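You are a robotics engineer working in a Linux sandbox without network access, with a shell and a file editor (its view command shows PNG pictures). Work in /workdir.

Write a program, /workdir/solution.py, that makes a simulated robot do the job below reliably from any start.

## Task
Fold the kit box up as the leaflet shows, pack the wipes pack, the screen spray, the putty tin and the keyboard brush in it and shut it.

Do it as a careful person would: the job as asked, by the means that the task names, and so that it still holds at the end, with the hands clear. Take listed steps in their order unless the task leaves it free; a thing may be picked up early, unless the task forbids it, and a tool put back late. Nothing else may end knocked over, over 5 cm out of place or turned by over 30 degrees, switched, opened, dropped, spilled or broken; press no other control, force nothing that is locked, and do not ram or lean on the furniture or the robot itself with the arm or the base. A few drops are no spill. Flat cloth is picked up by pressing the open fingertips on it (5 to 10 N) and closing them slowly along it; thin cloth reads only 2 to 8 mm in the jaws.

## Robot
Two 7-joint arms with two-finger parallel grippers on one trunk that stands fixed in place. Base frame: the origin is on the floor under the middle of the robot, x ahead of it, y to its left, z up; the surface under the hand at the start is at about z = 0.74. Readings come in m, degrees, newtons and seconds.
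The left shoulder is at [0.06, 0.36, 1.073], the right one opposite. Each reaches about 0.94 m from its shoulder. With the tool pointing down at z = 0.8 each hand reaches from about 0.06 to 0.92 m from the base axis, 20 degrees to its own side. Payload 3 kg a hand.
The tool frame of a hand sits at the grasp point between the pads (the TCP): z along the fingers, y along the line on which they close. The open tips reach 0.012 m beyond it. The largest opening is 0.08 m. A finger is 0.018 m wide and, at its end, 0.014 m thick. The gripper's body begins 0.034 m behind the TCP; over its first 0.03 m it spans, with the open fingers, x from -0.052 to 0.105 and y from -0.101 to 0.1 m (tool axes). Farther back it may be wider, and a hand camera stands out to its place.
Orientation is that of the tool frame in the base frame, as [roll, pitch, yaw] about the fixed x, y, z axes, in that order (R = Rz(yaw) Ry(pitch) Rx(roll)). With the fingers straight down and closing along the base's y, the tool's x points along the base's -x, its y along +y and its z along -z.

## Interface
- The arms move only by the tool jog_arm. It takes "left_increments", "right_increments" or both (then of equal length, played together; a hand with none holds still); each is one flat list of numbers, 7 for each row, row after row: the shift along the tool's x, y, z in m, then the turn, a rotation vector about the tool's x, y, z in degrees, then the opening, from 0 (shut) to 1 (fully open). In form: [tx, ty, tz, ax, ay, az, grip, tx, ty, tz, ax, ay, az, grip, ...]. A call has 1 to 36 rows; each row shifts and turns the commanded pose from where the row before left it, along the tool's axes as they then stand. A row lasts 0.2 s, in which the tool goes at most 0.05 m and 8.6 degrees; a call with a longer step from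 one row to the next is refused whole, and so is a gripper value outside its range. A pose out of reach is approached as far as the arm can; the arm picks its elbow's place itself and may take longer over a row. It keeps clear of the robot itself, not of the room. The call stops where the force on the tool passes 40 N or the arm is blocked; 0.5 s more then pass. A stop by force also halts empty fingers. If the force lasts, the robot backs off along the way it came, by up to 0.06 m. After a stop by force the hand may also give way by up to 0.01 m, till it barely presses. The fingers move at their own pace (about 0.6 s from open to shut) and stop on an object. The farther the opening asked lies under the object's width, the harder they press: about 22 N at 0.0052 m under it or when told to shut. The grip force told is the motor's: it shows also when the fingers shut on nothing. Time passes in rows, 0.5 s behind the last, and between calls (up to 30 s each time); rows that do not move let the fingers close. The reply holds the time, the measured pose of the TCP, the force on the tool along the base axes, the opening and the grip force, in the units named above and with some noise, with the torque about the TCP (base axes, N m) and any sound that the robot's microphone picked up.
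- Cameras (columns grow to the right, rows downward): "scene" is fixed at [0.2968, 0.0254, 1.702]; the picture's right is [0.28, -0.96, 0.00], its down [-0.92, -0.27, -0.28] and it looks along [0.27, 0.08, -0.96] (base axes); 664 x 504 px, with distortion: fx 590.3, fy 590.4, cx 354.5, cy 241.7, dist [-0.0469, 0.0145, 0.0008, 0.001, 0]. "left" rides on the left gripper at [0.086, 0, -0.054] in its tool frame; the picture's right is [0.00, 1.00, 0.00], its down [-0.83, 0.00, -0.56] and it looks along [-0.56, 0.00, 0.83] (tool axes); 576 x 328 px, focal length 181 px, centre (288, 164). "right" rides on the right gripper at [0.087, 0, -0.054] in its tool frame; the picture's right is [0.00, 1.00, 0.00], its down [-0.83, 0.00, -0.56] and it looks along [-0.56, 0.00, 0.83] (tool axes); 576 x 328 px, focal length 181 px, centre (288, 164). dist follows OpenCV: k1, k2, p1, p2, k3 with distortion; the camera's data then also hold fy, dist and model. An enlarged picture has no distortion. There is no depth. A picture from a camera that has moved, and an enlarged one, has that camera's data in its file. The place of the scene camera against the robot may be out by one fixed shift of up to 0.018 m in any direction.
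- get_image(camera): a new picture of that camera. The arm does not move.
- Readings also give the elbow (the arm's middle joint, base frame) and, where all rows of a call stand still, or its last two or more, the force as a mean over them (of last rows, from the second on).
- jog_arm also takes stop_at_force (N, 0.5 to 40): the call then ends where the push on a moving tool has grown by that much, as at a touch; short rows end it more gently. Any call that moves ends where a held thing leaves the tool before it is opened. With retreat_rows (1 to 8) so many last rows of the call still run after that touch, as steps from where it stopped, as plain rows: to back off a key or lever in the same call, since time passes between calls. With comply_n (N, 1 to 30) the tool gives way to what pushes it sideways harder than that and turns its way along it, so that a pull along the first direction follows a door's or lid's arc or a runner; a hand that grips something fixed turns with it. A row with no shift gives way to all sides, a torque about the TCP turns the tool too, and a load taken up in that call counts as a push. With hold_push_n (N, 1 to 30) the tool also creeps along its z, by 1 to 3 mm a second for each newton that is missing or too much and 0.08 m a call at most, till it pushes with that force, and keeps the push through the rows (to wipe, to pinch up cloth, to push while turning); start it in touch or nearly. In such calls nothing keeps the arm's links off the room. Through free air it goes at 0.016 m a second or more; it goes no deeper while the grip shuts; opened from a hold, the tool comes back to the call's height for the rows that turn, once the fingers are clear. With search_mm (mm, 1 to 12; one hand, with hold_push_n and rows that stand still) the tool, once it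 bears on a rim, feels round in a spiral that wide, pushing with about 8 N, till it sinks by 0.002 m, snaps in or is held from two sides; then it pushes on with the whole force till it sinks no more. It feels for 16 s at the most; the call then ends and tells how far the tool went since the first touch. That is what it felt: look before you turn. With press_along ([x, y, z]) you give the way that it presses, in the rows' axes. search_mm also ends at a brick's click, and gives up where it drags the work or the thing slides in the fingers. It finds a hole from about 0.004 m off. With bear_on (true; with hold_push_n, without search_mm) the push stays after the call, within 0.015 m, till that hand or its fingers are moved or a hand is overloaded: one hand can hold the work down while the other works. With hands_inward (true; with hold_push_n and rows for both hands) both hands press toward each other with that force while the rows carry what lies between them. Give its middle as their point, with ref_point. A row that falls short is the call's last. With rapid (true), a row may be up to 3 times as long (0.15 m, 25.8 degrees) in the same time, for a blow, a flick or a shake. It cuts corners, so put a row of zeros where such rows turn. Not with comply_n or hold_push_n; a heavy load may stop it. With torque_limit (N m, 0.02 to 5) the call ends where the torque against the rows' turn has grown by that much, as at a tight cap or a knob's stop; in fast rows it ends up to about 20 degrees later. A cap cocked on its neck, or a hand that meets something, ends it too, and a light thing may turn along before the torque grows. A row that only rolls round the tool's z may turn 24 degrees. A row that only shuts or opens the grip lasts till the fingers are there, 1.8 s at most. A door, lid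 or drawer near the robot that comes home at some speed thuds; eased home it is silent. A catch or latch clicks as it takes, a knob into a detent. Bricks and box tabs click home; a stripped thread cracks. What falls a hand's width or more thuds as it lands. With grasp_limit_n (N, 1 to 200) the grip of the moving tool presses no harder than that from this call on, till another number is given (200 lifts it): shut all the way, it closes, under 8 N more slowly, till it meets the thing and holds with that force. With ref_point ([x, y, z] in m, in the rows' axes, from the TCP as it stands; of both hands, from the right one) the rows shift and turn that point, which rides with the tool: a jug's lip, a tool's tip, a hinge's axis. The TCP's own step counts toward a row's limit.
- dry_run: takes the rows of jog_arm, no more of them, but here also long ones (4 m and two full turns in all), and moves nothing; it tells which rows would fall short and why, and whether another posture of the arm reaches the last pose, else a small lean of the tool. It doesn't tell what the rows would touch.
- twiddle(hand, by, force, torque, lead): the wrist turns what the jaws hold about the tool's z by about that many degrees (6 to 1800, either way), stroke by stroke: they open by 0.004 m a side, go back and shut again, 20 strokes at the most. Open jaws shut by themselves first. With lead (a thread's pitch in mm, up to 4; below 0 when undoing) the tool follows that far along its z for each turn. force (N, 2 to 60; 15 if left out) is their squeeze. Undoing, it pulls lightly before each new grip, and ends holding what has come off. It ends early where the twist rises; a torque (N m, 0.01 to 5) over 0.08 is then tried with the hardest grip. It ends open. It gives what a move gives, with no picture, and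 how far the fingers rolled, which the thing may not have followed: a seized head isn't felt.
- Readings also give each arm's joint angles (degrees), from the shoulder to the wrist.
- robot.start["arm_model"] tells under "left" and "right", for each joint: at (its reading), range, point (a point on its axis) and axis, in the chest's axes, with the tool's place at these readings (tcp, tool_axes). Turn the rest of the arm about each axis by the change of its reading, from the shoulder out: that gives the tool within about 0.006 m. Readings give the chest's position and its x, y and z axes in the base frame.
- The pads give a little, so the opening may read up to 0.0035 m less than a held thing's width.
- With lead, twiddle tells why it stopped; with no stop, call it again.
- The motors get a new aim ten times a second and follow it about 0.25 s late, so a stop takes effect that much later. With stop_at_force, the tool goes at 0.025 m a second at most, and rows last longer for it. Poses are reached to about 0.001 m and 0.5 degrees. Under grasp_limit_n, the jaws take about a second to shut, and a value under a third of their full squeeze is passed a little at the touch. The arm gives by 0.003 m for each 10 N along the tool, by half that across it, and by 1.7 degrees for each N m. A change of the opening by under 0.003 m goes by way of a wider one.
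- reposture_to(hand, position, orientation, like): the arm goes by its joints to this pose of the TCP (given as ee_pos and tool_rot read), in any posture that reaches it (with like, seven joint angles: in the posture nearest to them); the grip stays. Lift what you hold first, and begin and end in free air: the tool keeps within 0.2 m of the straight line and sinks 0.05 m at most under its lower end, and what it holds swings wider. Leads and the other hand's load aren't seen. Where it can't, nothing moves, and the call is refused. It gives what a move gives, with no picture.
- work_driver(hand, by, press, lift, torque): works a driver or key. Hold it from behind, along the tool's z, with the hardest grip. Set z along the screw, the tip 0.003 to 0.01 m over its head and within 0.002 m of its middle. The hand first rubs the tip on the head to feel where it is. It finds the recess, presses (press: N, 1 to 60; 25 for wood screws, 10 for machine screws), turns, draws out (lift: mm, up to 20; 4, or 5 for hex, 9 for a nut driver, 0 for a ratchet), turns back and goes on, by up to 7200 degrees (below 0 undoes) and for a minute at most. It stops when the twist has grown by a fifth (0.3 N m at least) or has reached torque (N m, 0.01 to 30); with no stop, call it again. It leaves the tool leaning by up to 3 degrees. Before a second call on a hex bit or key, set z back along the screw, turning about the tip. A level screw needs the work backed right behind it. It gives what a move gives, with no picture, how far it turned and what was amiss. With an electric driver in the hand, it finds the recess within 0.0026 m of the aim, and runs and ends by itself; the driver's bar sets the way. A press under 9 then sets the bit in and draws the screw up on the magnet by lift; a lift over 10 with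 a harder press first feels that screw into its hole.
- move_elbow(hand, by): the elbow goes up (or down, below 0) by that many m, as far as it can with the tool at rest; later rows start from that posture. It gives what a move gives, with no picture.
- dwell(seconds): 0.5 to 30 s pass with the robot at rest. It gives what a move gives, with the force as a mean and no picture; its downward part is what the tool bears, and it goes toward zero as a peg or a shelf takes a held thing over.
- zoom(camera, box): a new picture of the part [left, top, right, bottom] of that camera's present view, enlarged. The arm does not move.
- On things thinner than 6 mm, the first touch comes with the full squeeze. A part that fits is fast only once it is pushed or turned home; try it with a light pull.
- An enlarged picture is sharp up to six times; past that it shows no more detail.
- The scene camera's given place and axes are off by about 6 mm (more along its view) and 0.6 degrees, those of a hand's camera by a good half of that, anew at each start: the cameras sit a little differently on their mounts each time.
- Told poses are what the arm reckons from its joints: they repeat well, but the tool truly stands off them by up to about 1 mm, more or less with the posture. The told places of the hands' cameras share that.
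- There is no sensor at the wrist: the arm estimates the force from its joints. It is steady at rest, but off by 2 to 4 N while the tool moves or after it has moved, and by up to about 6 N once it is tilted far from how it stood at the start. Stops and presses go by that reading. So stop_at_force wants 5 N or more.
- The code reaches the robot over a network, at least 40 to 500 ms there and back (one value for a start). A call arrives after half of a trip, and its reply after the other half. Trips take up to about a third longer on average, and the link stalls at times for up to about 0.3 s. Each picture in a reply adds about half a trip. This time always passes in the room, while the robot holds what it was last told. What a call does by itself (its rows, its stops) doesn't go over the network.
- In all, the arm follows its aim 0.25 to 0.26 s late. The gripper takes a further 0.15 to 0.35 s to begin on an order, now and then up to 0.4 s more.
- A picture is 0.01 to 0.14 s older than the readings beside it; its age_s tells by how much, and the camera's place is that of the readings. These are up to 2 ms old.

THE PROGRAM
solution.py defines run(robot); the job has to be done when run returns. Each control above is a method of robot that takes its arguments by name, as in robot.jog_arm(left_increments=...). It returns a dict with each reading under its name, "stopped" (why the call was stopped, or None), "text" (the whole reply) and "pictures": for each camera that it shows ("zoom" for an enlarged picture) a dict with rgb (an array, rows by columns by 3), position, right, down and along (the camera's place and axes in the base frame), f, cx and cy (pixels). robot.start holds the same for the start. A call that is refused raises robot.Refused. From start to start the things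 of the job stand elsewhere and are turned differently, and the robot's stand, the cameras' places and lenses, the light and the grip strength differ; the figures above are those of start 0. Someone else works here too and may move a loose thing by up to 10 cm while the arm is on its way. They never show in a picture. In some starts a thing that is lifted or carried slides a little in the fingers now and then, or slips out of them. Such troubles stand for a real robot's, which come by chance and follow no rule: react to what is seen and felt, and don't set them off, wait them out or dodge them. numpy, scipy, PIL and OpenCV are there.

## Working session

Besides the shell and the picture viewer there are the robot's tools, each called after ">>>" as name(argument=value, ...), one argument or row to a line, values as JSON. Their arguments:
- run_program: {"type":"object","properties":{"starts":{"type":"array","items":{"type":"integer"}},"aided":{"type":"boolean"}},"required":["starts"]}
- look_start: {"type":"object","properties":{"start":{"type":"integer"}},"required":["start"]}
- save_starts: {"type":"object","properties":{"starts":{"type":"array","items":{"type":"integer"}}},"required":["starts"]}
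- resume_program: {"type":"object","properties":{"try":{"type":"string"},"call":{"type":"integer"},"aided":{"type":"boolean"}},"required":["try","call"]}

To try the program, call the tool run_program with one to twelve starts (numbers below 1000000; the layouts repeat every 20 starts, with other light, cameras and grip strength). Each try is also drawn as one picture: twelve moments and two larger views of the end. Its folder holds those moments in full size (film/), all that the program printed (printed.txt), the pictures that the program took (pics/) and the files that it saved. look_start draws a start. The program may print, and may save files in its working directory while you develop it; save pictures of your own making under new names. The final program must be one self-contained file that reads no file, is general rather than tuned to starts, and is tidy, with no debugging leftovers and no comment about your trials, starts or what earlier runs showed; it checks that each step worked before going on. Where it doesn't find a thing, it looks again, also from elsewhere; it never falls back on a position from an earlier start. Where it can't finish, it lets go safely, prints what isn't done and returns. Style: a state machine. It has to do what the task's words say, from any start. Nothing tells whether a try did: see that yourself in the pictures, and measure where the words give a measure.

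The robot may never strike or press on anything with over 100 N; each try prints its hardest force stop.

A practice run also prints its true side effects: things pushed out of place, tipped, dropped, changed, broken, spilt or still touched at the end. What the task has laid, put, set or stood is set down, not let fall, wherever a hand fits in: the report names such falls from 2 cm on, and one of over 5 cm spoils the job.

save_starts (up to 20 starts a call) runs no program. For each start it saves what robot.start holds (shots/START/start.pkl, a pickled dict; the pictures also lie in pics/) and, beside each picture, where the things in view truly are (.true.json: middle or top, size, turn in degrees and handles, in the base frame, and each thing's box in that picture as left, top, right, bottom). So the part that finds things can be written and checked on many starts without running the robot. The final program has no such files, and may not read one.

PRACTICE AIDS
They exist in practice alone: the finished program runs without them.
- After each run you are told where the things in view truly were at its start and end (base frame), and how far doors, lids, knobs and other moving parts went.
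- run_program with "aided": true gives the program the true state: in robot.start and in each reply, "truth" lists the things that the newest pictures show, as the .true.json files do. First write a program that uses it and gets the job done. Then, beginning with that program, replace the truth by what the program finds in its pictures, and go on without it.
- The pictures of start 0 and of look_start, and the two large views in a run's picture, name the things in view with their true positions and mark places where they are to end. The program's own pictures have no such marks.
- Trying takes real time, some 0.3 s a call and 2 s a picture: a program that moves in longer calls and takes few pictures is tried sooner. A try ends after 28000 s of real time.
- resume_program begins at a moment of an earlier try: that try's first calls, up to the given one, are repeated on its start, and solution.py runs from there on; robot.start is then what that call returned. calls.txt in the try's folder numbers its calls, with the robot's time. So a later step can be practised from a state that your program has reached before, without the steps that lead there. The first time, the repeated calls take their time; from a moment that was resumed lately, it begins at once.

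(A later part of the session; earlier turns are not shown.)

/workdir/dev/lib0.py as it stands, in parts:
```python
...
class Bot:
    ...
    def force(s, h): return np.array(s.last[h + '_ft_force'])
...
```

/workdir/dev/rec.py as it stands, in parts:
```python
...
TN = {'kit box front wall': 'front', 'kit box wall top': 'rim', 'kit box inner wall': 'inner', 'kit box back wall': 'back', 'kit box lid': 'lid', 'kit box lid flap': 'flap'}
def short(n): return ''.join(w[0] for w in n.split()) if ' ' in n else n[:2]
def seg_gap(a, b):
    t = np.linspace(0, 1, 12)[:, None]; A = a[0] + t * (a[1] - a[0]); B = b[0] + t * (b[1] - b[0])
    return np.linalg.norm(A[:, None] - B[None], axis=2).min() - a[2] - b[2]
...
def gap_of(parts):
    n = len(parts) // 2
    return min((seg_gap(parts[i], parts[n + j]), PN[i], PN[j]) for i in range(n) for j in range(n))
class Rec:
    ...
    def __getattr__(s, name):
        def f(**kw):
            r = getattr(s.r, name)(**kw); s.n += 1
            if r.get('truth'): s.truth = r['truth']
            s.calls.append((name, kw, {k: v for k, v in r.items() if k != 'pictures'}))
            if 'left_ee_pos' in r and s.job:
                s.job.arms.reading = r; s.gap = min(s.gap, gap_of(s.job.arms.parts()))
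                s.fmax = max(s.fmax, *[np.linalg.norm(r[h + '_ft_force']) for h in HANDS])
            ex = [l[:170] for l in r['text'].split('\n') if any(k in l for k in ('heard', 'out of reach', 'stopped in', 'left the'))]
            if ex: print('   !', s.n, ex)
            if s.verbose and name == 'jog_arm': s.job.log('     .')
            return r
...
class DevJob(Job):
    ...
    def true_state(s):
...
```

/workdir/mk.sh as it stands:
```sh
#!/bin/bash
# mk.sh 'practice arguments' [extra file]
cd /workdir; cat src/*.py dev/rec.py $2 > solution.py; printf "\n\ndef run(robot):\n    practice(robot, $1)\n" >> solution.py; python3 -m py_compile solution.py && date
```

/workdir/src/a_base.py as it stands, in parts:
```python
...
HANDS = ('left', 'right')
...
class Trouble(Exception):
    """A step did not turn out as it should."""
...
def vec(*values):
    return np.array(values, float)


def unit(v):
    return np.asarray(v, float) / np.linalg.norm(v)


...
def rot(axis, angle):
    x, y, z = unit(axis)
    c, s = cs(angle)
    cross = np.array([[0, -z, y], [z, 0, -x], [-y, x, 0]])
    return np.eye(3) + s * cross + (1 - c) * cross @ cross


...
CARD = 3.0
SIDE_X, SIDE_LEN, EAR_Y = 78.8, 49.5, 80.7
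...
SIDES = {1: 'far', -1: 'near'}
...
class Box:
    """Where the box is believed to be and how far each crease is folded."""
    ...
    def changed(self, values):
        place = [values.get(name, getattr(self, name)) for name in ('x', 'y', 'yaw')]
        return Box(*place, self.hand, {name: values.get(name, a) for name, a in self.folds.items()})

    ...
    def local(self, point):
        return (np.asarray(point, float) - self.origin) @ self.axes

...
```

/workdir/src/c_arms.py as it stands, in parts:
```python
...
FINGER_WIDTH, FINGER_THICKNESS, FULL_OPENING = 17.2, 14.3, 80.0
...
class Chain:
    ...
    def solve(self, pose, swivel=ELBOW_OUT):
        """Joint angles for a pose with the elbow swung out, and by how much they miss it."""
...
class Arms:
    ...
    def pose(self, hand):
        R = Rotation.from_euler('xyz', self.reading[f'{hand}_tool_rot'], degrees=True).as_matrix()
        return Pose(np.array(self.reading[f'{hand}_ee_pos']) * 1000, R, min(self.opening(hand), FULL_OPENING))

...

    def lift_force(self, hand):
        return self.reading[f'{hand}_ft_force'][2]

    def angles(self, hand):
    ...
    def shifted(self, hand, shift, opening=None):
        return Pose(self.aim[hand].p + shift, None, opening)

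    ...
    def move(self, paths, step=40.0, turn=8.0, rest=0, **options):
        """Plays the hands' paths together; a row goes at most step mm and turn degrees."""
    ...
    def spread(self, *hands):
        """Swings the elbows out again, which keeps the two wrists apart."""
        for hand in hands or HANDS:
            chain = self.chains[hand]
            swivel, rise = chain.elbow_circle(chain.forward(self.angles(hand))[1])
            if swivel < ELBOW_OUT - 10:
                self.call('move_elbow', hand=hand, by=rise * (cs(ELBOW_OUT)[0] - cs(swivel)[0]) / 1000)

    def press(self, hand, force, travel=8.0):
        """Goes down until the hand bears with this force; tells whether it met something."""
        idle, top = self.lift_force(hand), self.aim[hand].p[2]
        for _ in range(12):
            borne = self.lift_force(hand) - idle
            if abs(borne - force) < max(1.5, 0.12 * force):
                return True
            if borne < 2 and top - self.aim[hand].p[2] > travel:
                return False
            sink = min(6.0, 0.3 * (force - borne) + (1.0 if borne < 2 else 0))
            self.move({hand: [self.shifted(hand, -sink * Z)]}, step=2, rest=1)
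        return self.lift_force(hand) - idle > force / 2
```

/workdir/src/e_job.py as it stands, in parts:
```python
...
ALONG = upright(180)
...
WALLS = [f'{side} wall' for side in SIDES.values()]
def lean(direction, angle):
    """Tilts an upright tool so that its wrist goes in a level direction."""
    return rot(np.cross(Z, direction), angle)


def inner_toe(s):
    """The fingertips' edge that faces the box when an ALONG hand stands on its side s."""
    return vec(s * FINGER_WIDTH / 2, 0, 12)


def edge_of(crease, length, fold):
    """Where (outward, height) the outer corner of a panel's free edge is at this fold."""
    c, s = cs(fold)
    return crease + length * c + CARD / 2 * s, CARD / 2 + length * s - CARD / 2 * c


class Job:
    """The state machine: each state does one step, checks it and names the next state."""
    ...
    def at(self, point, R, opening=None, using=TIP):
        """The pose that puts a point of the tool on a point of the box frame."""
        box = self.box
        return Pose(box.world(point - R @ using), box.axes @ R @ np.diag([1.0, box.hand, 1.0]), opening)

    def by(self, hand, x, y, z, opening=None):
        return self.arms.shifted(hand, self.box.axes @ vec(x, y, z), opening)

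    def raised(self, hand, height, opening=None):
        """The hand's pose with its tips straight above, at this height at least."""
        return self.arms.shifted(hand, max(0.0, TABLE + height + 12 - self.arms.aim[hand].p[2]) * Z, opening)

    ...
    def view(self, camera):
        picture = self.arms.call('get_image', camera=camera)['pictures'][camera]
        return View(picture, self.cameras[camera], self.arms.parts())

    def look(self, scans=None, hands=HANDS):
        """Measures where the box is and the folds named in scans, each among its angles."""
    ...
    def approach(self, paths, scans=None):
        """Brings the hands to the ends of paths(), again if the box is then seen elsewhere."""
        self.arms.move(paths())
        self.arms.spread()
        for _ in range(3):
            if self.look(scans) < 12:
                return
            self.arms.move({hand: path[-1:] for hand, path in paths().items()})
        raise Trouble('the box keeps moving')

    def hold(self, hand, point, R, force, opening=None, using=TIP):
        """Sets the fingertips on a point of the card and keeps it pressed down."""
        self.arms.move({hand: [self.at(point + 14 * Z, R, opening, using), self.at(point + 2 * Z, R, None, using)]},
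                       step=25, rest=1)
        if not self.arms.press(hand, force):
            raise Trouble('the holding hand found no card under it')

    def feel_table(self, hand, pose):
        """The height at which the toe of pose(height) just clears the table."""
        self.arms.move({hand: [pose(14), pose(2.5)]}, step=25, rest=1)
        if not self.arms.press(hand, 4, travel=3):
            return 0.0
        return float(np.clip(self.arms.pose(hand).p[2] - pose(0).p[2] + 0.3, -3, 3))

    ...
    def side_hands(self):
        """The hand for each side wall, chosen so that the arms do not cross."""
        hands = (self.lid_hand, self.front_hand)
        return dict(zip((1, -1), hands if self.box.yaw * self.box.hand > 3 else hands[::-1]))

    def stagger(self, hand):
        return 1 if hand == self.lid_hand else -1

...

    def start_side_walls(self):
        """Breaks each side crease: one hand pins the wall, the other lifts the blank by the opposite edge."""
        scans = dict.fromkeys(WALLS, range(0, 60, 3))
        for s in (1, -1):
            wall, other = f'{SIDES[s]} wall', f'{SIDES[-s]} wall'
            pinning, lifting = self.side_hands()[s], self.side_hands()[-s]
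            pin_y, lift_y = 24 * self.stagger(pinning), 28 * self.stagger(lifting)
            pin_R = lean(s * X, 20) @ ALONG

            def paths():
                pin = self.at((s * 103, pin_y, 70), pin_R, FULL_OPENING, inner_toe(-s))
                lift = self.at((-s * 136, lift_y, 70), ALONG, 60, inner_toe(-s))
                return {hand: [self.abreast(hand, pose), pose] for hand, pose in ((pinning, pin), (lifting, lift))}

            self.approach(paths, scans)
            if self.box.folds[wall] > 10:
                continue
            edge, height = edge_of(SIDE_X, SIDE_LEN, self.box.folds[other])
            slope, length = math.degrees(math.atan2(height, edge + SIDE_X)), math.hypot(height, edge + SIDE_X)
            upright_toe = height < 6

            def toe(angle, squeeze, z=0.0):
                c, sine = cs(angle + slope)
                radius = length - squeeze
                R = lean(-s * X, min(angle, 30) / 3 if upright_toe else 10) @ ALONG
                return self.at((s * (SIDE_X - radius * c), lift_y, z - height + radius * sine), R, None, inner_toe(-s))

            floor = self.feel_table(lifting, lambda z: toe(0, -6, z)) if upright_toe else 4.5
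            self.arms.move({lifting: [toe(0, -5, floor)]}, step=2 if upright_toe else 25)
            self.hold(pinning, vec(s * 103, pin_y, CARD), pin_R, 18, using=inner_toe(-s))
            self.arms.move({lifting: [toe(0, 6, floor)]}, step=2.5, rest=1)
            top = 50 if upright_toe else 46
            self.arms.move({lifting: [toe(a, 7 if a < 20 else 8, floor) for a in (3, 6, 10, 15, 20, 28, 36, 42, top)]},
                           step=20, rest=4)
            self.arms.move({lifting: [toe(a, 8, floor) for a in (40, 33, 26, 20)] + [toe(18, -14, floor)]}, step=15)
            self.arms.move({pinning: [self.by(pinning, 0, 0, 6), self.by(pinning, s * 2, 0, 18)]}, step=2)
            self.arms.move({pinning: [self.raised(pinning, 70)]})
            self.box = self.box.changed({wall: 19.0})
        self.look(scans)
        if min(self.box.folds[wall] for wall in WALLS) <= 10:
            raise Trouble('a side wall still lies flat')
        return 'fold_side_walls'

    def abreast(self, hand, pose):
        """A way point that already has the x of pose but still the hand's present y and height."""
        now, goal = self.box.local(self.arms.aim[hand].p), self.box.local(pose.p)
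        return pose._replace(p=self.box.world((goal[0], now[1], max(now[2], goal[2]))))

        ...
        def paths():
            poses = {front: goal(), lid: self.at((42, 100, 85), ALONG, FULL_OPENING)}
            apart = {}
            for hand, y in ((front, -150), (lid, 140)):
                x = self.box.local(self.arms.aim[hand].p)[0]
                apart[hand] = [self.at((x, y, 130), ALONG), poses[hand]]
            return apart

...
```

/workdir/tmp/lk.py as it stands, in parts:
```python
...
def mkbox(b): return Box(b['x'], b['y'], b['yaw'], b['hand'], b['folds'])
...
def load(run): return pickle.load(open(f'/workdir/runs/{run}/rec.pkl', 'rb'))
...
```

```bash
cd /workdir && cat > tmp/k1.py <<'E'
exec(open('/workdir/tmp/lk.py').read().split("if __name__")[0])
exec(open('/workdir/dev/rec.py').read().split('class Rec')[0])
BOX = [(513,23,28),(563,41,-6),(528,44,30),(422,-13,18),(556,-33,25),(416,-25,-18),(437,152,-19),(516,-40,22),(433,-17,15),(545,-61,32),(390,-70,12),(533,-30,18),(458,203,-19),(544,-60,17),(475,51,24),(556,-95,22),(497,20,6),(511,-153,10),(449,-73,22),(475,-47,25)]
class Fake:
    Refused = Exception
    def __init__(s, i): s.start = pickle.load(open(f'/workdir/shots/{i}/start.pkl', 'rb'))
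def job_for(i):
    j = Job(Fake(i)); j.box = Box(*BOX[i], -1 if i == 12 else 1); j.lid_hand, j.front_hand = HANDS[::j.box.hand]; return j
def check(j, poses, sw=50):
    parts = []; out = ''
    for h in HANDS:
        ch = j.arms.chains[h]; q, miss = ch.solve(poses[h], sw); parts += ch.parts(q, poses[h], poses[h].opening or 0)
        if miss > 1 or q[3] > 165: out += f'{h[0]}{miss:.0f}/{q[3]:.0f}'
    g = gap_of(parts); return f'{g[0]:4.0f}{g[1][:2]}{g[2][:2]}{out:9s}'
if __name__ == '__main__':
  for i in range(20):
    j = job_for(i); out = f'{i:2d}'
    for far, near in ((j.lid_hand, j.front_hand), (j.front_hand, j.lid_hand)):
        sf, sn = j.stagger(far), j.stagger(near); out += ' |'
        for pf, pn in (((103, 24, 3, 20, -1), (-128, 28, 0, 0, -1)), ((103, 24, 3, 20, -1), (-50, 28, 155, 10, -1)), ((55, 28, 155, 10, 1), (-103, 24, 3, 20, 1)), ((128, 12, 4, 10, 1), (-128, 12, 4, 10, -1)), ((50, 12, 32, 25, 1), (-50, 12, 32, 25, -1))):
            out += check(j, {far: j.at((pf[0], pf[1] * sf, pf[2]), lean(X, pf[3]) @ ALONG, 70, inner_toe(pf[4])), near: j.at((pn[0], pn[1] * sn, pn[2]), lean(-X, pn[3]) @ ALONG, 70, inner_toe(pn[4]))})
    print(out)
E
python3 tmp/k1.py
```

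```text
 0 | 106cabl           73j6ba          100cafl          136cabl           29cabl          | 106blcal2/131     73blj6           89j6cal2/133    102flupl2/130     29blcal3/130   
 1 |  59j6j6           31stba           44caj6           48j6j6           17j6j6          | 106blca           83fBca          100flca          136blca           29blca         
 2 | 106cabl           72j6ba          100cafl          136cabl           29cabl          |  78flfol2/131     50bafo           89j6cal2/133     61flupl2/131     29blcal3/130   
 3 | 106cabl           75j6ba           56caj6          131j6j6           29cabl          | 106blcal2/140     83fBca           89j6cal2/141    136blcal2/139     29blcal3/139   
 4 | 106cabl           66j6ba          100cafl          136cabl           29cabl          |  96flfo           65bafo           89j6cal3/119     84flupl2/117     29blcal3/116   
 5 |  37j6j6r2/146     43j6bl           40caj6r2/148     46j6j6r2/146     18j6j6r3/145    | 106blca           83fBca          100j6ca          136blca           29blca         
 6 |  26j6j6r1/114     35j6bl           40caj6r2/115     38j6j6r2/112      8j6j6r2/112    | 106blca           83fBca          100flca          136blca           29blca         
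 7 | 106cabl           68j6ba           95caj6          136cabl           29cabl          | 106blcal1/123     78blj6           89j6cal3/125    136blcal2/123     29blcal3/122   
 8 | 106cabl           69j6ba           53caj6          119j6j6           29cabl          | 106blcal2/138     83fBca           89j6cal3/140    136blcal2/139     29blcal3/138   
 9 | 106cabl           79j6ba          100cafl          136cabl           29cabl          |  83flfol1/113     54wrfo           90j6cal2/113     74flupl2/110     29blcal2/110   
10 | 106cabl           74j6ba           44caj6          111j6j6           29cabl          | 106blcal2/135     83fBca           89j6cal2/137    136blcal2/135     29blcal3/134   
11 | 106cabl           61j6ba           89caj6          136cabl           29cabl          | 106blca           79blj6           88j6cal3/125    136blcal2/123     29blcal3/122   
12 | 106blca           83fBca          100flca          136blca           29blca          |  20j6j6r1/101     32j6bl           40caj6r2/101     34j6j6r2/98       4j6j6r3/98    
13 | 106cabl           60j6ba           93caj6          136cabl           29cabl          | 106blca           78blj6           88j6cal3/119    135flfol2/117     29blcal3/115   
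14 | 106cabl           71j6ba           81caj6          136cabl           29cabl          | 106blcal2/141     82blj6           89j6cal3/143    136blcal2/141     29blcal3/140   
15 | 106cabl           64j6ba          100cafl          136cabl           29cabl          | 106blca           71blj6           89j6cal3/109    104flupl2/107     29blcal3/106   
16 | 100j6j6           54j6ba           50caj6           82j6j6           29cabl          | 106blca           83fBca           91j6cal2/139    136blcal3/138     29blcal2/136   
17 | 106cabl           57j6ba           82caj6          120j6j6           29cabl          | 106blca           83fBca           88j6cal3/109    136blcal1/107     29blcal4/105   
18 | 106cabl           79j6ba           81caj6          136cabl           29cabl          | 106blcal1/126     83fBcal1/127     90j6cal2/127    136blcal2/125     29blcal2/125   
19 | 106cabl           79j6ba           92caj6          136cabl           29cabl          | 106blcal1/127     81blj6l1/127     90j6cal2/127    136blcal2/125     29blcal2/125   
```

```bash
cd /workdir && python3 - <<'E'
import re
p='src/c_arms.py'; s=open(p).read()
a=s.index('    def press(self'); 
s=s[:a]+'''    def press(self, hand, force, travel=8.0, direction=-Z, give=0.3):
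        """Goes on in a direction until the hand bears with this force; tells whether it met something."""
        idle, first = self.force(hand), self.aim[hand].p
        for _ in range(12):
            borne = (idle - self.force(hand)) @ direction
            if abs(borne - force) < max(1.5, 0.12 * force):
                return True
            if borne < 2 and (self.aim[hand].p - first) @ direction > travel:
                return False
            advance = min(6.0, give * (force - borne) + (1.0 if borne < 2 else 0))
            self.move({hand: [self.shifted(hand, advance * direction)]}, step=2, rest=1)
        return (idle - self.force(hand)) @ direction > force / 2
'''
s=s.replace('''    def lift_force(self, hand):
        return self.reading[f'{hand}_ft_force'][2]
''','''    def force(self, hand):
        return np.array(self.reading[f'{hand}_ft_force'])
''')
open(p,'w').write(s)
p='src/e_job.py'; s=open(p).read()
s=s.replace('''        self.arms.move(paths())
        self.arms.spread()
''','''        self.arms.spread()
        self.arms.move(paths())
        self.arms.spread()
''')
a=s.index('    def start_side_walls'); b=s.index('    def abreast')
s=s[:a]+'''    def start_side_walls(self):
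        """Breaks the two side creases, so that both walls stand off the table."""
        for _ in range(5):
            flatter = min(SIDES, key=lambda s: self.box.folds[f'{SIDES[s]} wall'])
            if self.box.folds[f'{SIDES[flatter]} wall'] > 12:
                return 'fold_side_walls'
            self.lever_side_wall(flatter)
        raise Trouble('a side wall still lies flat')

    def lever_side_wall(self, s):
        """One hand pins the wall on side s while the other lifts the blank by the opposite edge."""
        arms, pinning, lifting = self.arms, self.side_hands()[s], self.side_hands()[-s]
        pin, pin_R = vec(s * 98, 24 * self.stagger(pinning), CARD), lean(s * X, 20) @ ALONG
        y = 24 * self.stagger(lifting)

        def hovering():
            poses = {pinning: self.at(pin + 70 * Z, pin_R, FULL_OPENING, inner_toe(-s)),
                     lifting: self.at((-s * 136, y, 70), ALONG, 60, inner_toe(-s))}
            return {hand: [self.abreast(hand, pose), pose] for hand, pose in poses.items()}

        self.approach(hovering)
        edge, height = edge_of(SIDE_X, SIDE_LEN, self.box.folds[f'{SIDES[-s]} wall'])
        contact = inner_toe(-s) - min(height, 25) * Z

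        def beside(z):
            return self.at((-s * (edge + 6), y, height + z), ALONG, None, contact)

        floor = self.feel_table(lifting, beside) if height < 12 else 2.0
        arms.move({lifting: [beside(floor)]})
        self.hold(pinning, pin, pin_R, 22, using=inner_toe(-s))
        if not arms.press(lifting, 6, 14, self.box.axes @ (s * X), give=0.45):
            raise Trouble('the lifting hand found no edge')
        crease = vec(s * SIDE_X, y, floor)
        spoke = self.box.local(arms.aim[lifting].p) + ALONG @ contact - crease

        def lifted(angle, slack=0.0):
            point = crease + rot(s * Y, angle) @ (spoke + slack * unit(spoke))
            return self.at(point, lean(-s * X, min(angle, 30) / 3) @ ALONG, None, contact)

        arms.move({lifting: [lifted(a) for a in (3, 7, 12, 18, 25, 33, 41, 48)]}, step=30, rest=3)
        arms.move({lifting: [lifted(a) for a in (40, 33, 26, 20)] + [lifted(18, 22)]}, step=15)
        arms.move({pinning: [self.by(pinning, 0, 0, 6), self.by(pinning, s * 2, 0, 18)]}, step=3)
        arms.move({pinning: [self.raised(pinning, 70)]})
        self.box = self.box.changed({f'{SIDES[s]} wall': 18.0})
        self.look(dict.fromkeys(WALLS, range(0, 60, 3)))

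'''+s[b:]
open(p,'w').write(s)
E
./mk.sh "stop='start_front_wall'"
```

```text
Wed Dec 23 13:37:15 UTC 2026
```

>>> run_program(
  starts=[0,12,10,6],
  aided=true,
)

```text
start 0: the program ran to its end; ended at 144 s after 116 calls; force stops 0; side effects: none; picture: runs/059_start0/film.png
truly, at the start (base frame, m): kit box middle [0.513, 0.023, 0.741], turned 28.0 degrees; wipes pack middle [0.713, 0.143, 0.75], turned -73.0 degrees; kit box inside top [0.512, 0.024, 0.743], turned 28.0 degrees; screen spray middle [0.709, 0.276, 0.75], turned -50.0 degrees; putty tin middle [0.733, -0.043, 0.75], turned 69.0 degrees; keyboard brush middle [0.739, 0.05, 0.749], turned -169.0 degrees; kit box right lid wing middle [0.493, 0.257, 0.741], turned to 0.0 degrees (shut 90.0, open 0.0); kit box right back ear middle [0.552, 0.167, 0.741], turned to 0.0 degrees (shut 90.0, open 0.0); kit box lid middle [0.412, 0.21, 0.741], turned to -0.0 degrees (shut 90.0, open 0.0); kit box left front ear middle [0.474, -0.123, 0.741], turned to -0.0 degrees (shut 90.0, open 0.0); kit box back wall middle [0.461, 0.118, 0.741], turned to -0.0 degrees (shut 90.0, open 0.0); kit box wall top middle [0.578, -0.098, 0.741], turned to -0.0 degrees (shut 90.0, open 0.0); kit box inner wall middle [0.591, -0.122, 0.741], turned to 0.0 degrees (shut 90.0, open 0.0); kit box front wall middle [0.564, -0.073, 0.741], turned to -0.0 degrees (shut 90.0, open 0.0); kit box right side middle [0.604, 0.072, 0.741], turned to -0.0 degrees (shut 90.0, open 0.0); kit box lid flap middle [0.365, 0.297, 0.741], turned to 0.0 degrees (shut 90.0, open 0.0)
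truly, at the end (base frame, m): kit box middle [0.519, 0.023, 0.741], turned 28.0 degrees; wipes pack middle [0.713, 0.143, 0.75], turned -73.0 degrees; kit box inside top [0.518, 0.025, 0.743], turned 28.0 degrees; screen spray middle [0.709, 0.276, 0.75], turned -50.0 degrees; putty tin middle [0.733, -0.043, 0.75], turned 69.0 degrees; keyboard brush middle [0.739, 0.05, 0.749], turned -169.0 degrees; kit box right side middle [0.61, 0.072, 0.747], turned to 13.4 degrees (shut 90.0, open 0.0); kit box left side middle [0.428, -0.025, 0.745], turned to 8.6 degrees (shut 90.0, open 0.0); kit box right back ear middle [0.559, 0.167, 0.748], turned to 1.0 degrees (shut 90.0, open 0.0); kit box left front ear middle [0.48, -0.122, 0.745], turned to 0.0 degrees (shut 90.0, open 0.0); kit box back wall middle [0.468, 0.119, 0.741], turned to 0.0 degrees (shut 90.0, open 0.0); kit box right front ear middle [0.662, -0.025, 0.747], turned to 0.1 degrees (shut 90.0, open 0.0); kit box left back ear middle [0.377, 0.07, 0.745], turned to 0.1 degrees (shut 90.0, open 0.0); kit box front wall middle [0.57, -0.073, 0.742], turned to 0.9 degrees (shut 90.0, open 0.0); kit box wall top middle [0.584, -0.097, 0.742], turned to -0.0 degrees (shut 90.0, open 0.0); kit box right lid wing middle [0.5, 0.257, 0.742], turned to 1.4 degrees (shut 90.0, open 0.0)
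truly, parts that move: kit box right lid wing turns from 90 (shut) to 0 (open) degrees: 0 at the start, 0 to 4.1 on the way, 1.4 at the end; kit box right back ear turns from 90 (shut) to 0 (open) degrees: 0 at the start, 0 to 1 on the way, 1 at the end; kit box lid turns from 90 (shut) to 0 (open) degrees: -0 at the start, -0 to -0 on the way, -0 at the end; kit box left front ear turns from 90 (shut) to 0 (open) degrees: -0 at the start, -0 to -0 on the way, 0 at the end; kit box back wall turns from 90 (shut) to 0 (open) degrees: -0 at the start, -0 to 13.8 on the way, 0 at the end; kit box wall top turns from 90 (shut) to 0 (open) degrees: -0 at the start, -0 to -0 on the way, -0 at the end; kit box inner wall turns from 90 (shut) to 0 (open) degrees: 0 at the start, 0 to 0 on the way, -0 at the end; kit box front wall turns from 90 (shut) to 0 (open) degrees: -0 at the start, -0 to 2 on the way, 0.9 at the end
== survey #8 t=11 gap 67('bar', 'bar') fmax 3 sw[32, 31]
  look #13 sh0.78/248 err[ 1.6 -0.3] 1.0 
  look #28 sh0.83/263 err[-1.1 -1.3] 0.5 fw=1/-0 nw=5/0
  look #31 sh0.91/290 err[-1.1 -0.4] 0.6 nw=6/0
  look #48 sh0.82/254 err[-1.9 -1.3] 0.5 fw=1/-0 nw=5/0
  look #51 sh0.89/279 err[-1.5 -0.6] 0.5 nw=5/0
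  look #71 sh0.93/290 err[-1.1 -0.5] 0.5 nw=5/0
  look #74 sh0.84/270 err[-1.1 -1. ] 0.6 nw=5/0
  look #93 sh0.92/285 err[-1.7 -0.4] 0.6 nw=5/-0
  look #97 sh0.89/285 err[-1.5  0.2] 0.5 fw=1/-0 nw=5/-0
  look #116 sh0.86/266 err[-0.9 -0.8] 0.2 fw=14/13 nw=13/9
TROUBLE start_side_walls a side wall still lies flat
 at #116 t=143 F[-144 -22 80][0 2 -1]w60 D[98 27 81][1 1 0]w80 fbe=1 fw=13 fw=1 fr=1 nw=9 box[0.9 0.8 1. ] tilt0
== start_side_walls #116 t=143 gap 67('bar', 'bar') fmax 25 sw[60, 50]

start 12: the program ran to its end; ended at 24 s after 15 calls; force stops 0; side effects: none; picture: runs/059_start12/film.png
truly, at the start (base frame, m): kit box middle [0.458, 0.203, 0.741], turned 161.0 degrees; wipes pack middle [0.649, 0.096, 0.75], turned -141.0 degrees; kit box inside top [0.457, 0.202, 0.743], turned 161.0 degrees; screen spray middle [0.734, 0.301, 0.75], turned -113.0 degrees; putty tin middle [0.682, -0.079, 0.75], turned -61.0 degrees; keyboard brush middle [0.639, -0.175, 0.749], turned 162.0 degrees; kit box left lid wing middle [0.475, -0.031, 0.741], turned to 0.0 degrees (shut 90.0, open 0.0); kit box inner wall middle [0.512, 0.358, 0.741], turned to -0.0 degrees (shut 90.0, open 0.0); kit box wall top middle [0.503, 0.332, 0.741], turned to -0.0 degrees (shut 90.0, open 0.0); kit box lid flap middle [0.355, -0.09, 0.741], turned to 0.0 degrees (shut 90.0, open 0.0); kit box left back ear middle [0.52, 0.067, 0.741], turned to 0.0 degrees (shut 90.0, open 0.0); kit box lid middle [0.388, 0.003, 0.741], turned to 0.0 degrees (shut 90.0, open 0.0); kit box front wall middle [0.494, 0.306, 0.741], turned to -0.0 degrees (shut 90.0, open 0.0); kit box left front ear middle [0.592, 0.273, 0.741], turned to -0.0 degrees (shut 90.0, open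 0.0); kit box right front ear middle [0.396, 0.341, 0.741], turned to -0.0 degrees (shut 90.0, open 0.0); kit box back wall middle [0.422, 0.101, 0.741], turned to -0.0 degrees (shut 90.0, open 0.0)
truly, at the end (base frame, m): kit box middle [0.458, 0.203, 0.741], turned 161.0 degrees; wipes pack middle [0.649, 0.096, 0.75], turned -141.0 degrees; kit box inside top [0.457, 0.202, 0.743], turned 161.0 degrees; screen spray middle [0.734, 0.301, 0.75], turned -113.0 degrees; putty tin middle [0.682, -0.079, 0.75], turned -61.0 degrees; keyboard brush middle [0.639, -0.175, 0.749], turned 162.0 degrees; kit box right side middle [0.36, 0.238, 0.741], turned to 0.0 degrees (shut 90.0, open 0.0); kit box left side middle [0.556, 0.169, 0.741], turned to -0.0 degrees (shut 90.0, open 0.0); kit box left back ear middle [0.52, 0.067, 0.741], turned to 0.0 degrees (shut 90.0, open 0.0); kit box right front ear middle [0.396, 0.341, 0.741], turned to -0.0 degrees (shut 90.0, open 0.0); kit box back wall middle [0.422, 0.101, 0.741], turned to -0.0 degrees (shut 90.0, open 0.0); kit box right back ear middle [0.325, 0.135, 0.741], turned to 0.0 degrees (shut 90.0, open 0.0); kit box left front ear middle [0.592, 0.273, 0.741], turned to -0.0 degrees (shut 90.0, open 0.0); kit box front wall middle [0.494, 0.306, 0.741], turned to -0.0 degrees (shut 90.0, open 0.0); kit box wall top middle [0.503, 0.332, 0.741], turned to -0.0 degrees (shut 90.0, open 0.0); kit box left lid wing middle [0.475, -0.031, 0.741], turned to 0.0 degrees (shut 90.0, open 0.0)
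truly, parts that move: kit box left lid wing turns from 90 (shut) to 0 (open) degrees: 0 at the start, 0 to 0 on the way, 0 at the end; kit box inner wall turns from 90 (shut) to 0 (open) degrees: -0 at the start, -0 to -0 on the way, -0 at the end; kit box wall top turns from 90 (shut) to 0 (open) degrees: -0 at the start, -0 to -0 on the way, -0 at the end; kit box lid flap turns from 90 (shut) to 0 (open) degrees: 0 at the start, 0 to 0 on the way, 0 at the end; kit box left back ear turns from 90 (shut) to 0 (open) degrees: 0 at the start, 0 to 0 on the way, 0 at the end; kit box lid turns from 90 (shut) to 0 (open) degrees: 0 at the start, 0 to 0 on the way, 0 at the end; kit box front wall turns from 90 (shut) to 0 (open) degrees: -0 at the start, -0 to -0 on the way, -0 at the end; kit box left front ear turns from 90 (shut) to 0 (open) degrees: -0 at the start, -0 to -0 on the way, -0 at the end
== survey #8 t=13 gap 68('bar', 'bar') fmax 2 sw[32, 27]
   ! 12 ['left hand out of reach, approached as far as the arm can: row 1']
  look #14 sh0.85/256 err[-0.3  1.1] 0.5 
   ! 15 ["left hand out of reach, approached as far as the arm can: row 1 (row 1: the arm would meet the robot's body; short by 0.014 m and 0.0 degrees)"]
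TROUBLE start_side_walls a move ended early: out of reach
 at #15 t=24 F[-146 -22 78][1 1 1]w60 D[93 25 88][-0 0 1]w80  box[ 0.3 -1.1  1. ] tilt0
== start_side_walls #15 t=24 gap 68('bar', 'bar') fmax 2 sw[7, 64]

start 10: the program ran to its end; ended at 21 s after 15 calls; force stops 0; side effects: none; picture: runs/059_start10/film.png
truly, at the start (base frame, m): kit box middle [0.39, -0.07, 0.741], turned 12.0 degrees; wipes pack middle [0.592, 0.093, 0.75], turned -163.0 degrees; kit box inside top [0.389, -0.068, 0.743], turned 12.0 degrees; screen spray middle [0.487, 0.263, 0.75], turned -12.0 degrees; putty tin middle [0.623, -0.226, 0.75], turned -169.0 degrees; keyboard brush middle [0.614, 0.019, 0.749], turned 170.0 degrees; kit box inner wall middle [0.424, -0.23, 0.741], turned to 0.0 degrees (shut 90.0, open 0.0); kit box wall top middle [0.418, -0.203, 0.741], turned to -0.0 degrees (shut 90.0, open 0.0); kit box right front ear middle [0.514, -0.156, 0.741], turned to -0.0 degrees (shut 90.0, open 0.0); kit box front wall middle [0.412, -0.176, 0.741], turned to -0.0 degrees (shut 90.0, open 0.0); kit box right side middle [0.491, -0.048, 0.741], turned to -0.0 degrees (shut 90.0, open 0.0); kit box left front ear middle [0.311, -0.199, 0.741], turned to -0.0 degrees (shut 90.0, open 0.0); kit box left side middle [0.288, -0.092, 0.741], turned to -0.0 degrees (shut 90.0, open 0.0); folded teal t-shirt middle [0.464, -0.479, 0.769], turned -89.0 degrees; box leaflet middle [0.788, 0.071, 0.873], turned -93.0 degrees; folded teal t-shirt middle [0.469, -0.472, 0.75], turned -91.0 degrees
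truly, at the end (base frame, m): kit box middle [0.39, -0.07, 0.741], turned 12.0 degrees; wipes pack middle [0.592, 0.093, 0.75], turned -163.0 degrees; kit box inside top [0.389, -0.068, 0.743], turned 12.0 degrees; screen spray middle [0.487, 0.263, 0.75], turned -12.0 degrees; putty tin middle [0.623, -0.226, 0.75], turned -169.0 degrees; keyboard brush middle [0.614, 0.019, 0.749], turned 170.0 degrees; kit box left side middle [0.288, -0.092, 0.741], turned to -0.0 degrees (shut 90.0, open 0.0); kit box right side middle [0.491, -0.048, 0.741], turned to -0.0 degrees (shut 90.0, open 0.0); kit box right back ear middle [0.468, 0.058, 0.741], turned to 0.0 degrees (shut 90.0, open 0.0); kit box left front ear middle [0.311, -0.199, 0.741], turned to -0.0 degrees (shut 90.0, open 0.0); kit box back wall middle [0.367, 0.037, 0.741], turned to -0.0 degrees (shut 90.0, open 0.0); kit box left back ear middle [0.266, 0.014, 0.741], turned to 0.0 degrees (shut 90.0, open 0.0); kit box right front ear middle [0.514, -0.156, 0.741], turned to -0.0 degrees (shut 90.0, open 0.0); kit box front wall middle [0.412, -0.176, 0.741], turned to -0.0 degrees (shut 90.0, open 0.0); kit box wall top middle [0.418, -0.203, 0.741], turned to -0.0 degrees (shut 90.0, open 0.0); kit box right lid wing middle [0.436, 0.161, 0.741], turned to 0.0 degrees (shut 90.0, open 0.0)
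truly, parts that move: kit box inner wall turns from 90 (shut) to 0 (open) degrees: 0 at the start, 0 to 0 on the way, 0 at the end; kit box wall top turns from 90 (shut) to 0 (open) degrees: -0 at the start, -0 to -0 on the way, -0 at the end; kit box right front ear turns from 90 (shut) to 0 (open) degrees: -0 at the start, -0 to -0 on the way, -0 at the end; kit box front wall turns from 90 (shut) to 0 (open) degrees: -0 at the start, -0 to -0 on the way, -0 at the end; kit box right side turns from 90 (shut) to 0 (open) degrees: -0 at the start, -0 to -0 on the way, -0 at the end; kit box left front ear turns from 90 (shut) to 0 (open) degrees: -0 at the start, -0 to -0 on the way, -0 at the end; kit box left side turns from 90 (shut) to 0 (open) degrees: -0 at the start, -0 to -0 on the way, -0 at the end; kit box back wall turns from 90 (shut) to 0 (open) degrees: -0 at the start, -0 to -0 on the way, -0 at the end
== survey #8 t=12 gap 68('bar', 'bar') fmax 3 sw[34, 33]
   ! 12 ['right hand out of reach, approached as far as the arm can: row 1']
  look #14 sh0.79/239 err[-1.3 -1.7] -0.2 
   ! 15 ["stopped in row 1 (right hand): the arm was blocked (arm near the robot's body); the commanded pose is now the measured one"]
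TROUBLE start_side_walls a move ended early: stopped in row 1 (right hand): the arm was blocked (arm near the robot's body); the commanded pose is now the measured one
 at #15 t=21 F[-146 -22 73][0 -1 -1]w60 D[93 26 86][1 1 -0]w80  box[1.3 1.7 1. ] tilt0
== start_side_walls #15 t=21 gap 68('bar', 'bar') fmax 2 sw[60, 6]

start 6: the program ran to its end; ended at 17 s after 11 calls; force stops 0; side effects: none; picture: runs/059_start6/film.png
truly, at the start (base frame, m): kit box middle [0.437, 0.152, 0.741], turned -19.0 degrees; wipes pack middle [0.673, 0.162, 0.75], turned -25.0 degrees; kit box inside top [0.437, 0.153, 0.743], turned -19.0 degrees; screen spray middle [0.684, 0.266, 0.75], turned -118.0 degrees; putty tin middle [0.668, -0.069, 0.75], turned -42.0 degrees; keyboard brush middle [0.586, 0.046, 0.749], turned 2.0 degrees; kit box right front ear middle [0.499, 0.014, 0.741], turned to -0.0 degrees (shut 90.0, open 0.0); kit box inner wall middle [0.383, -0.004, 0.741], turned to -0.0 degrees (shut 90.0, open 0.0); kit box wall top middle [0.392, 0.022, 0.741], turned to -0.0 degrees (shut 90.0, open 0.0); kit box left lid wing middle [0.418, 0.386, 0.741], turned to 0.0 degrees (shut 90.0, open 0.0); kit box left back ear middle [0.374, 0.288, 0.741], turned to 0.0 degrees (shut 90.0, open 0.0); kit box front wall middle [0.401, 0.049, 0.741], turned to -0.0 degrees (shut 90.0, open 0.0); kit box lid middle [0.506, 0.352, 0.741], turned to -0.0 degrees (shut 90.0, open 0.0); kit box back wall middle [0.472, 0.255, 0.741], turned to -0.0 degrees (shut 90.0, open 0.0); kit box right side middle [0.535, 0.118, 0.741], turned to -0.0 degrees (shut 90.0, open 0.0); kit box left side middle [0.339, 0.185, 0.741], turned to -0.0 degrees (shut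 90.0, open 0.0)
truly, at the end (base frame, m): kit box middle [0.437, 0.152, 0.741], turned -19.0 degrees; wipes pack middle [0.673, 0.162, 0.75], turned -25.0 degrees; kit box inside top [0.437, 0.153, 0.743], turned -19.0 degrees; screen spray middle [0.684, 0.266, 0.75], turned -118.0 degrees; putty tin middle [0.668, -0.069, 0.75], turned -42.0 degrees; keyboard brush middle [0.586, 0.046, 0.749], turned 2.0 degrees; kit box right side middle [0.535, 0.118, 0.741], turned to -0.0 degrees (shut 90.0, open 0.0); kit box left back ear middle [0.374, 0.288, 0.741], turned to 0.0 degrees (shut 90.0, open 0.0); kit box right front ear middle [0.499, 0.014, 0.741], turned to -0.0 degrees (shut 90.0, open 0.0); kit box front wall middle [0.401, 0.049, 0.741], turned to -0.0 degrees (shut 90.0, open 0.0); kit box left side middle [0.339, 0.185, 0.741], turned to -0.0 degrees (shut 90.0, open 0.0); kit box left lid wing middle [0.418, 0.386, 0.741], turned to 0.0 degrees (shut 90.0, open 0.0); kit box wall top middle [0.392, 0.022, 0.741], turned to -0.0 degrees (shut 90.0, open 0.0); kit box right back ear middle [0.57, 0.22, 0.741], turned to 0.0 degrees (shut 90.0, open 0.0); kit box back wall middle [0.472, 0.255, 0.741], turned to -0.0 degrees (shut 90.0, open 0.0); kit box inner wall middle [0.383, -0.004, 0.741], turned to -0.0 degrees (shut 90.0, open 0.0)
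truly, parts that move: kit box right front ear turns from 90 (shut) to 0 (open) degrees: -0 at the start, -0 to -0 on the way, -0 at the end; kit box inner wall turns from 90 (shut) to 0 (open) degrees: -0 at the start, -0 to -0 on the way, -0 at the end; kit box wall top turns from 90 (shut) to 0 (open) degrees: -0 at the start, -0 to -0 on the way, -0 at the end; kit box left lid wing turns from 90 (shut) to 0 (open) degrees: 0 at the start, 0 to 0 on the way, 0 at the end; kit box left back ear turns from 90 (shut) to 0 (open) degrees: 0 at the start, 0 to 0 on the way, 0 at the end; kit box front wall turns from 90 (shut) to 0 (open) degrees: -0 at the start, -0 to -0 on the way, -0 at the end; kit box lid turns from 90 (shut) to 0 (open) degrees: -0 at the start, -0 to -0 on the way, -0 at the end; kit box back wall turns from 90 (shut) to 0 (open) degrees: -0 at the start, -0 to -0 on the way, -0 at the end
== survey #8 t=11 gap 69('bar', 'bar') fmax 2 sw[32, 30]
   ! 11 ["left hand out of reach, approached as far as the arm can: row 8 (row 8: the arm would meet the robot's body; short by 0.02 m and 0.0 degrees)"]
TROUBLE start_side_walls a move ended early: out of reach
 at #11 t=17 F[93 -39 121][-2 1 1]w80 D[-145 105 129][-0 -0 1]w60  box[ 1.4 -0.3  1. ] tilt0
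== start_side_walls #11 t=17 gap 69('bar', 'bar') fmax 3 sw[27, 61]
```

```bash
cd /workdir && cat > tmp/cl.py <<'E'
"""cl.py RUN a b : calls in the box frame"""
exec(open('/workdir/tmp/lk.py').read().split("if __name__")[0])
exec(open('/workdir/dev/rec.py').read().split('def seg_gap')[0])
R = load(sys.argv[1]); a, b = (int(sys.argv[2]), int(sys.argv[3])) if len(sys.argv) > 3 else (0, 9999)
box = [mkbox(v['box']) for v in R['snaps'].values() if v['box']][0]
first = min(v['n'] for v in R['snaps'].values()); hands = HANDS[::-box.hand]; last = None
for i, (n, kw, rep) in enumerate(R['calls'], first + 1):
    for L in R['looks']:
        if L['n'] == i: box = mkbox(L['after'])
    if 'left_ee_pos' in rep and a <= i <= b and n not in ('get_image',):
        T = {}
        for t in rep.get('truth') or []:
            if t['name'] == 'kit box': T['box'] = box.local(np.array(t['centre']) * 1000).round(); T['tilt'] = t['tilt']
            elif 'now' in t and abs(t['now']) > 0.6:
                w = t['name'].split()[2:]
                if w[0] in ('left', 'right'): w[0] = 'far' if (w[0] == 'right') == (box.hand > 0) else 'near'
                T[''.join(x[0] for x in w) if t['name'] not in TN else TN[t['name']][:3]] = round(t['now'])
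        o = f'{i} {n[:3]}{max(len(kw.get(h + "_increments", [])) for h in HANDS) // 7}'
        for h, k in zip(hands, 'FD'):
            o += f" {k}{box.local(np.array(rep[h + '_ee_pos']) * 1000)}{(np.array(rep[h + '_ft_force']) @ box.axes).round()}w{rep[h + '_width'] * 1000:.0f}"
        t = ' '.join(f'{k}={v}' for k, v in sorted(T.items()))
        print(' '.join((o + ' ' + (t if t != last else '')).replace('. ', ' ').replace('.]', ']').split()).replace('[ ', '[')); last = t
E
python3 tmp/cl.py 059_start0 13 26; python3 tmp/cl.py 059_start0 36 44;  python3 tmp/cl.py 059_start0 100 112; grep -l "a50" runs/0[12]*/printed.txt | head -3
```

```text
14 jog5 F[-143.2 -23.1 15.2][2 1 -0]w60 D[93.1 23.3 86.8][2 1 1]w80 box=[-2 0 1] tilt=0
15 jog3 F[-143.1 -22.7 12.8][2 -0 0]w60 D[93.1 23.3 86.8][1 2 0]w80
16 jog3 F[-143.3 -22.9 12.1][-0 -0 4]w60 D[93 23.1 86.9][2 1 -1]w80
17 jog1 F[-143.3 -22.8 12.2][1 1 1]w60 D[93 23 86.8][2 2 -2]w80
18 jog5 F[-143.1 -22.7 12.3][1 -0 -1]w60 D[93.8 24.1 18.3][1 1 -0]w80
19 jog4 F[-143.3 -22.7 12.4][1 0 -1]w60 D[94 23.9 16.9][-1 5 9]w80
20 jog3 F[-143.5 -22.6 12.5][1 1 -1]w60 D[94.1 23.7 16.7][-4 8 20]w80
21 jog3 F[-140.1 -22.1 13.1][0 1 -2]w60 D[94.1 23.7 16.7][-4 7 19]w80 box=[-2 -1 1] tilt=0
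22 jog3 F[-137.8 -23.1 12.9][-6 1 -0]w60 D[95.2 23.2 16.7][-0 5 17]w80 box=[-1 -1 1] tilt=0
23 jog11 F[-69.8 -22.7 163.8][-0 1 -2]w60 D[95.4 23.1 16.7][1 4 20]w80 box=[-0 -1 1] tilt=0
24 jog10 F[-148.2 -22.5 82.5][2 0 -1]w60 D[95.4 23.1 16.7][0 4 20]w80
25 jog7 F[-147.8 -22.5 82.4][3 0 0]w60 D[96.4 24.7 26.6][1 1 -1]w80 box=[-1 -0 2] tilt=0
26 jog2 F[-147.8 -22.6 82.3][1 0 -1]w60 D[96.5 24.3 82 ][-2 1 -1]w80
36 jog5 F[-143.4 -22.9 12 ][2 1 0]w60 D[94.7 24.6 18.5][2 1 0]w80 box=[1 0 2] tilt=0
37 jog4 F[-143.5 -22.8 12.2][2 0 0]w60 D[94.7 24.6 16.9][-2 4 11]w80 box=[1 0 1] tilt=0
38 jog3 F[-143.7 -22.7 12.3][2 -1 0]w60 D[94.8 24.4 16.7][-4 8 21]w80 box=[2 -1 1] tilt=0
39 jog3 F[-140.3 -22.7 13 ][1 -0 -0]w60 D[94.9 24.3 16.7][-4 8 21]w80
40 jog3 F[-137 -22.7 13.1][-0 0 -0]w60 D[95 24.2 16.7][-4 8 20]w80
41 jog2 F[-135.7 -22.9 13 ][-2 1 -0]w60 D[95 24.1 16.7][-3 7 20]w80
42 jog2 F[-134.6 -22.8 13.1][-4 0 0]w60 D[95.8 23.6 16.8][-1 5 18]w80 box=[3 -1 1] tilt=0
43 jog11 F[-63.9 -22.6 160.6][2 1 -0]w60 D[95.9 23.5 16.8][0 4 18]w80
44 jog10 F[-143.1 -22.5 81.4][2 1 -1]w60 D[95.9 23.5 16.8][0 3 16]w80
100 jog3 F[-144.1 -23 12.1][-0 0 6]w60 D[95.3 23.5 86.4][1 2 0]w80 box=[1 -0 2] tilt=0
101 jog2 F[-144.1 -23 12.1][-0 0 6]w60 D[95.3 23.5 86.4][1 1 0]w80
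102 jog2 F[-144.1 -23 12.1][1 0 3]w60 D[95.3 23.5 86.4][1 0 1]w80
103 jog1 F[-144.1 -23 12.2][1 1 0]w60 D[95.3 23.5 86.3][0 1 1]w80
104 jog5 F[-144.1 -23 12.2][0 0 0]w60 D[95.6 24.3 17.9][-1 1 -0]w80
105 jog4 F[-144.2 -22.9 12.2][1 1 -1]w60 D[95.7 24.1 16.7][-2 5 12]w80 box=[1 -1 1] tilt=0
106 jog3 F[-144.3 -22.8 12.3][1 1 -0]w60 D[95.8 23.8 16.6][-2 6 18]w80
107 jog2 F[-144.3 -22.8 12.3][1 1 0]w60 D[95.9 23.7 16.6][-3 7 21]w80
108 jog3 F[-139.8 -22.9 12.9][1 3 0]w60 D[96 23.6 16.6][-3 7 21]w80
109 jog3 F[-137 -22.4 12.4][1 -0 -0]w60 D[96.1 23.3 16.8][-2 7 21]w80
110 jog3 F[-135.5 -22.7 12.7][-5 -1 2]w60 D[96.6 23.1 16.8][-2 5 22]w80 box=[2 -2 1] tilt=0
111 jog11 F[-66 -22.7 161.9][-8 -1 6]w60 D[98.6 23.1 16.9][5 4 19]w80 bac=14 box=[25 -1 54] fbe=1 flw=4 fro=2 fs=42 ns=24 tilt=42
112 jog10 F[-143.5 -22.8 80.5][2 -1 1]w60 D[98.5 23 16.9][3 4 20]w80 bac=2 box=[4 -2 14] fbe=1 flw=2 fro=2 fs=9 ns=9 tilt=9
runs/017_start1/printed.txt
runs/018_start1/printed.txt
runs/019_start1/printed.txt
```

```bash
cd /workdir && cat > dev/x1.py <<'E'

class X1(DevJob):
    def start_side_walls(s):
        arms = s.arms; pinning, lifting = s.side_hands()[1], s.side_hands()[-1]
        pin, pin_R = vec(98, 24 * s.stagger(pinning), CARD), lean(X, 20) @ ALONG; y = 24 * s.stagger(lifting)
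        s.approach(lambda: {pinning: [s.at(pin + 70 * Z, pin_R, 80, inner_toe(-1))], lifting: [s.at((-136, y, 70), ALONG, 60, inner_toe(-1))]})
        s.hold(pinning, pin, pin_R, 24, using=inner_toe(-1))
        def tilt():
            T = s.true_state(); return f"{T['pose'][2] if 'pose' in T else '?'}/{T.get('near wall', 0):.0f}"
        for lam in (0, 15, 30):
            R = lean(-X, lam) @ ALONG
            floor = s.feel_table(lifting, lambda z: s.at((-137, y, z), R, None, inner_toe(-1)))
            for dz, N in ((-0.8, 8), (0.6, 8), (-0.8, 5), (-0.8, 12)):
                arms.move({lifting: [s.at((-135, y, floor + dz), R, None, inner_toe(-1))]}, step=10, rest=1)
                arms.press(lifting, N, 14, s.box.axes @ X, give=0.45)
                crease = vec(SIDE_X, y, floor + dz); spoke = s.box.local(arms.aim[lifting].p) + R @ inner_toe(-1) - crease
                o = f'lam{lam} fl{floor:.1f} dz{dz} N{N} toe{s.box.local(arms.pose(lifting).p) + R @ inner_toe(-1)} F{arms.force(lifting) @ s.box.axes}'
                f = lambda a: s.at(crease + rot(Y, a) @ spoke, R, None, inner_toe(-1))
                for a in (2, 6, 12, 12):
                    arms.move({lifting: [f(a)]}, step=8, rest=2); o += f' |{a}: {tilt()} {(arms.force(lifting) @ s.box.axes)[::2].round()}'
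                print(o)
                arms.move({lifting: [f(3), s.at((-142, y, 10), R, None, inner_toe(-1))]}, step=15)
        return 'done'
E
./mk.sh "cls=X1" dev/x1.py
```

```text
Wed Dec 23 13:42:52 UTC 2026
```

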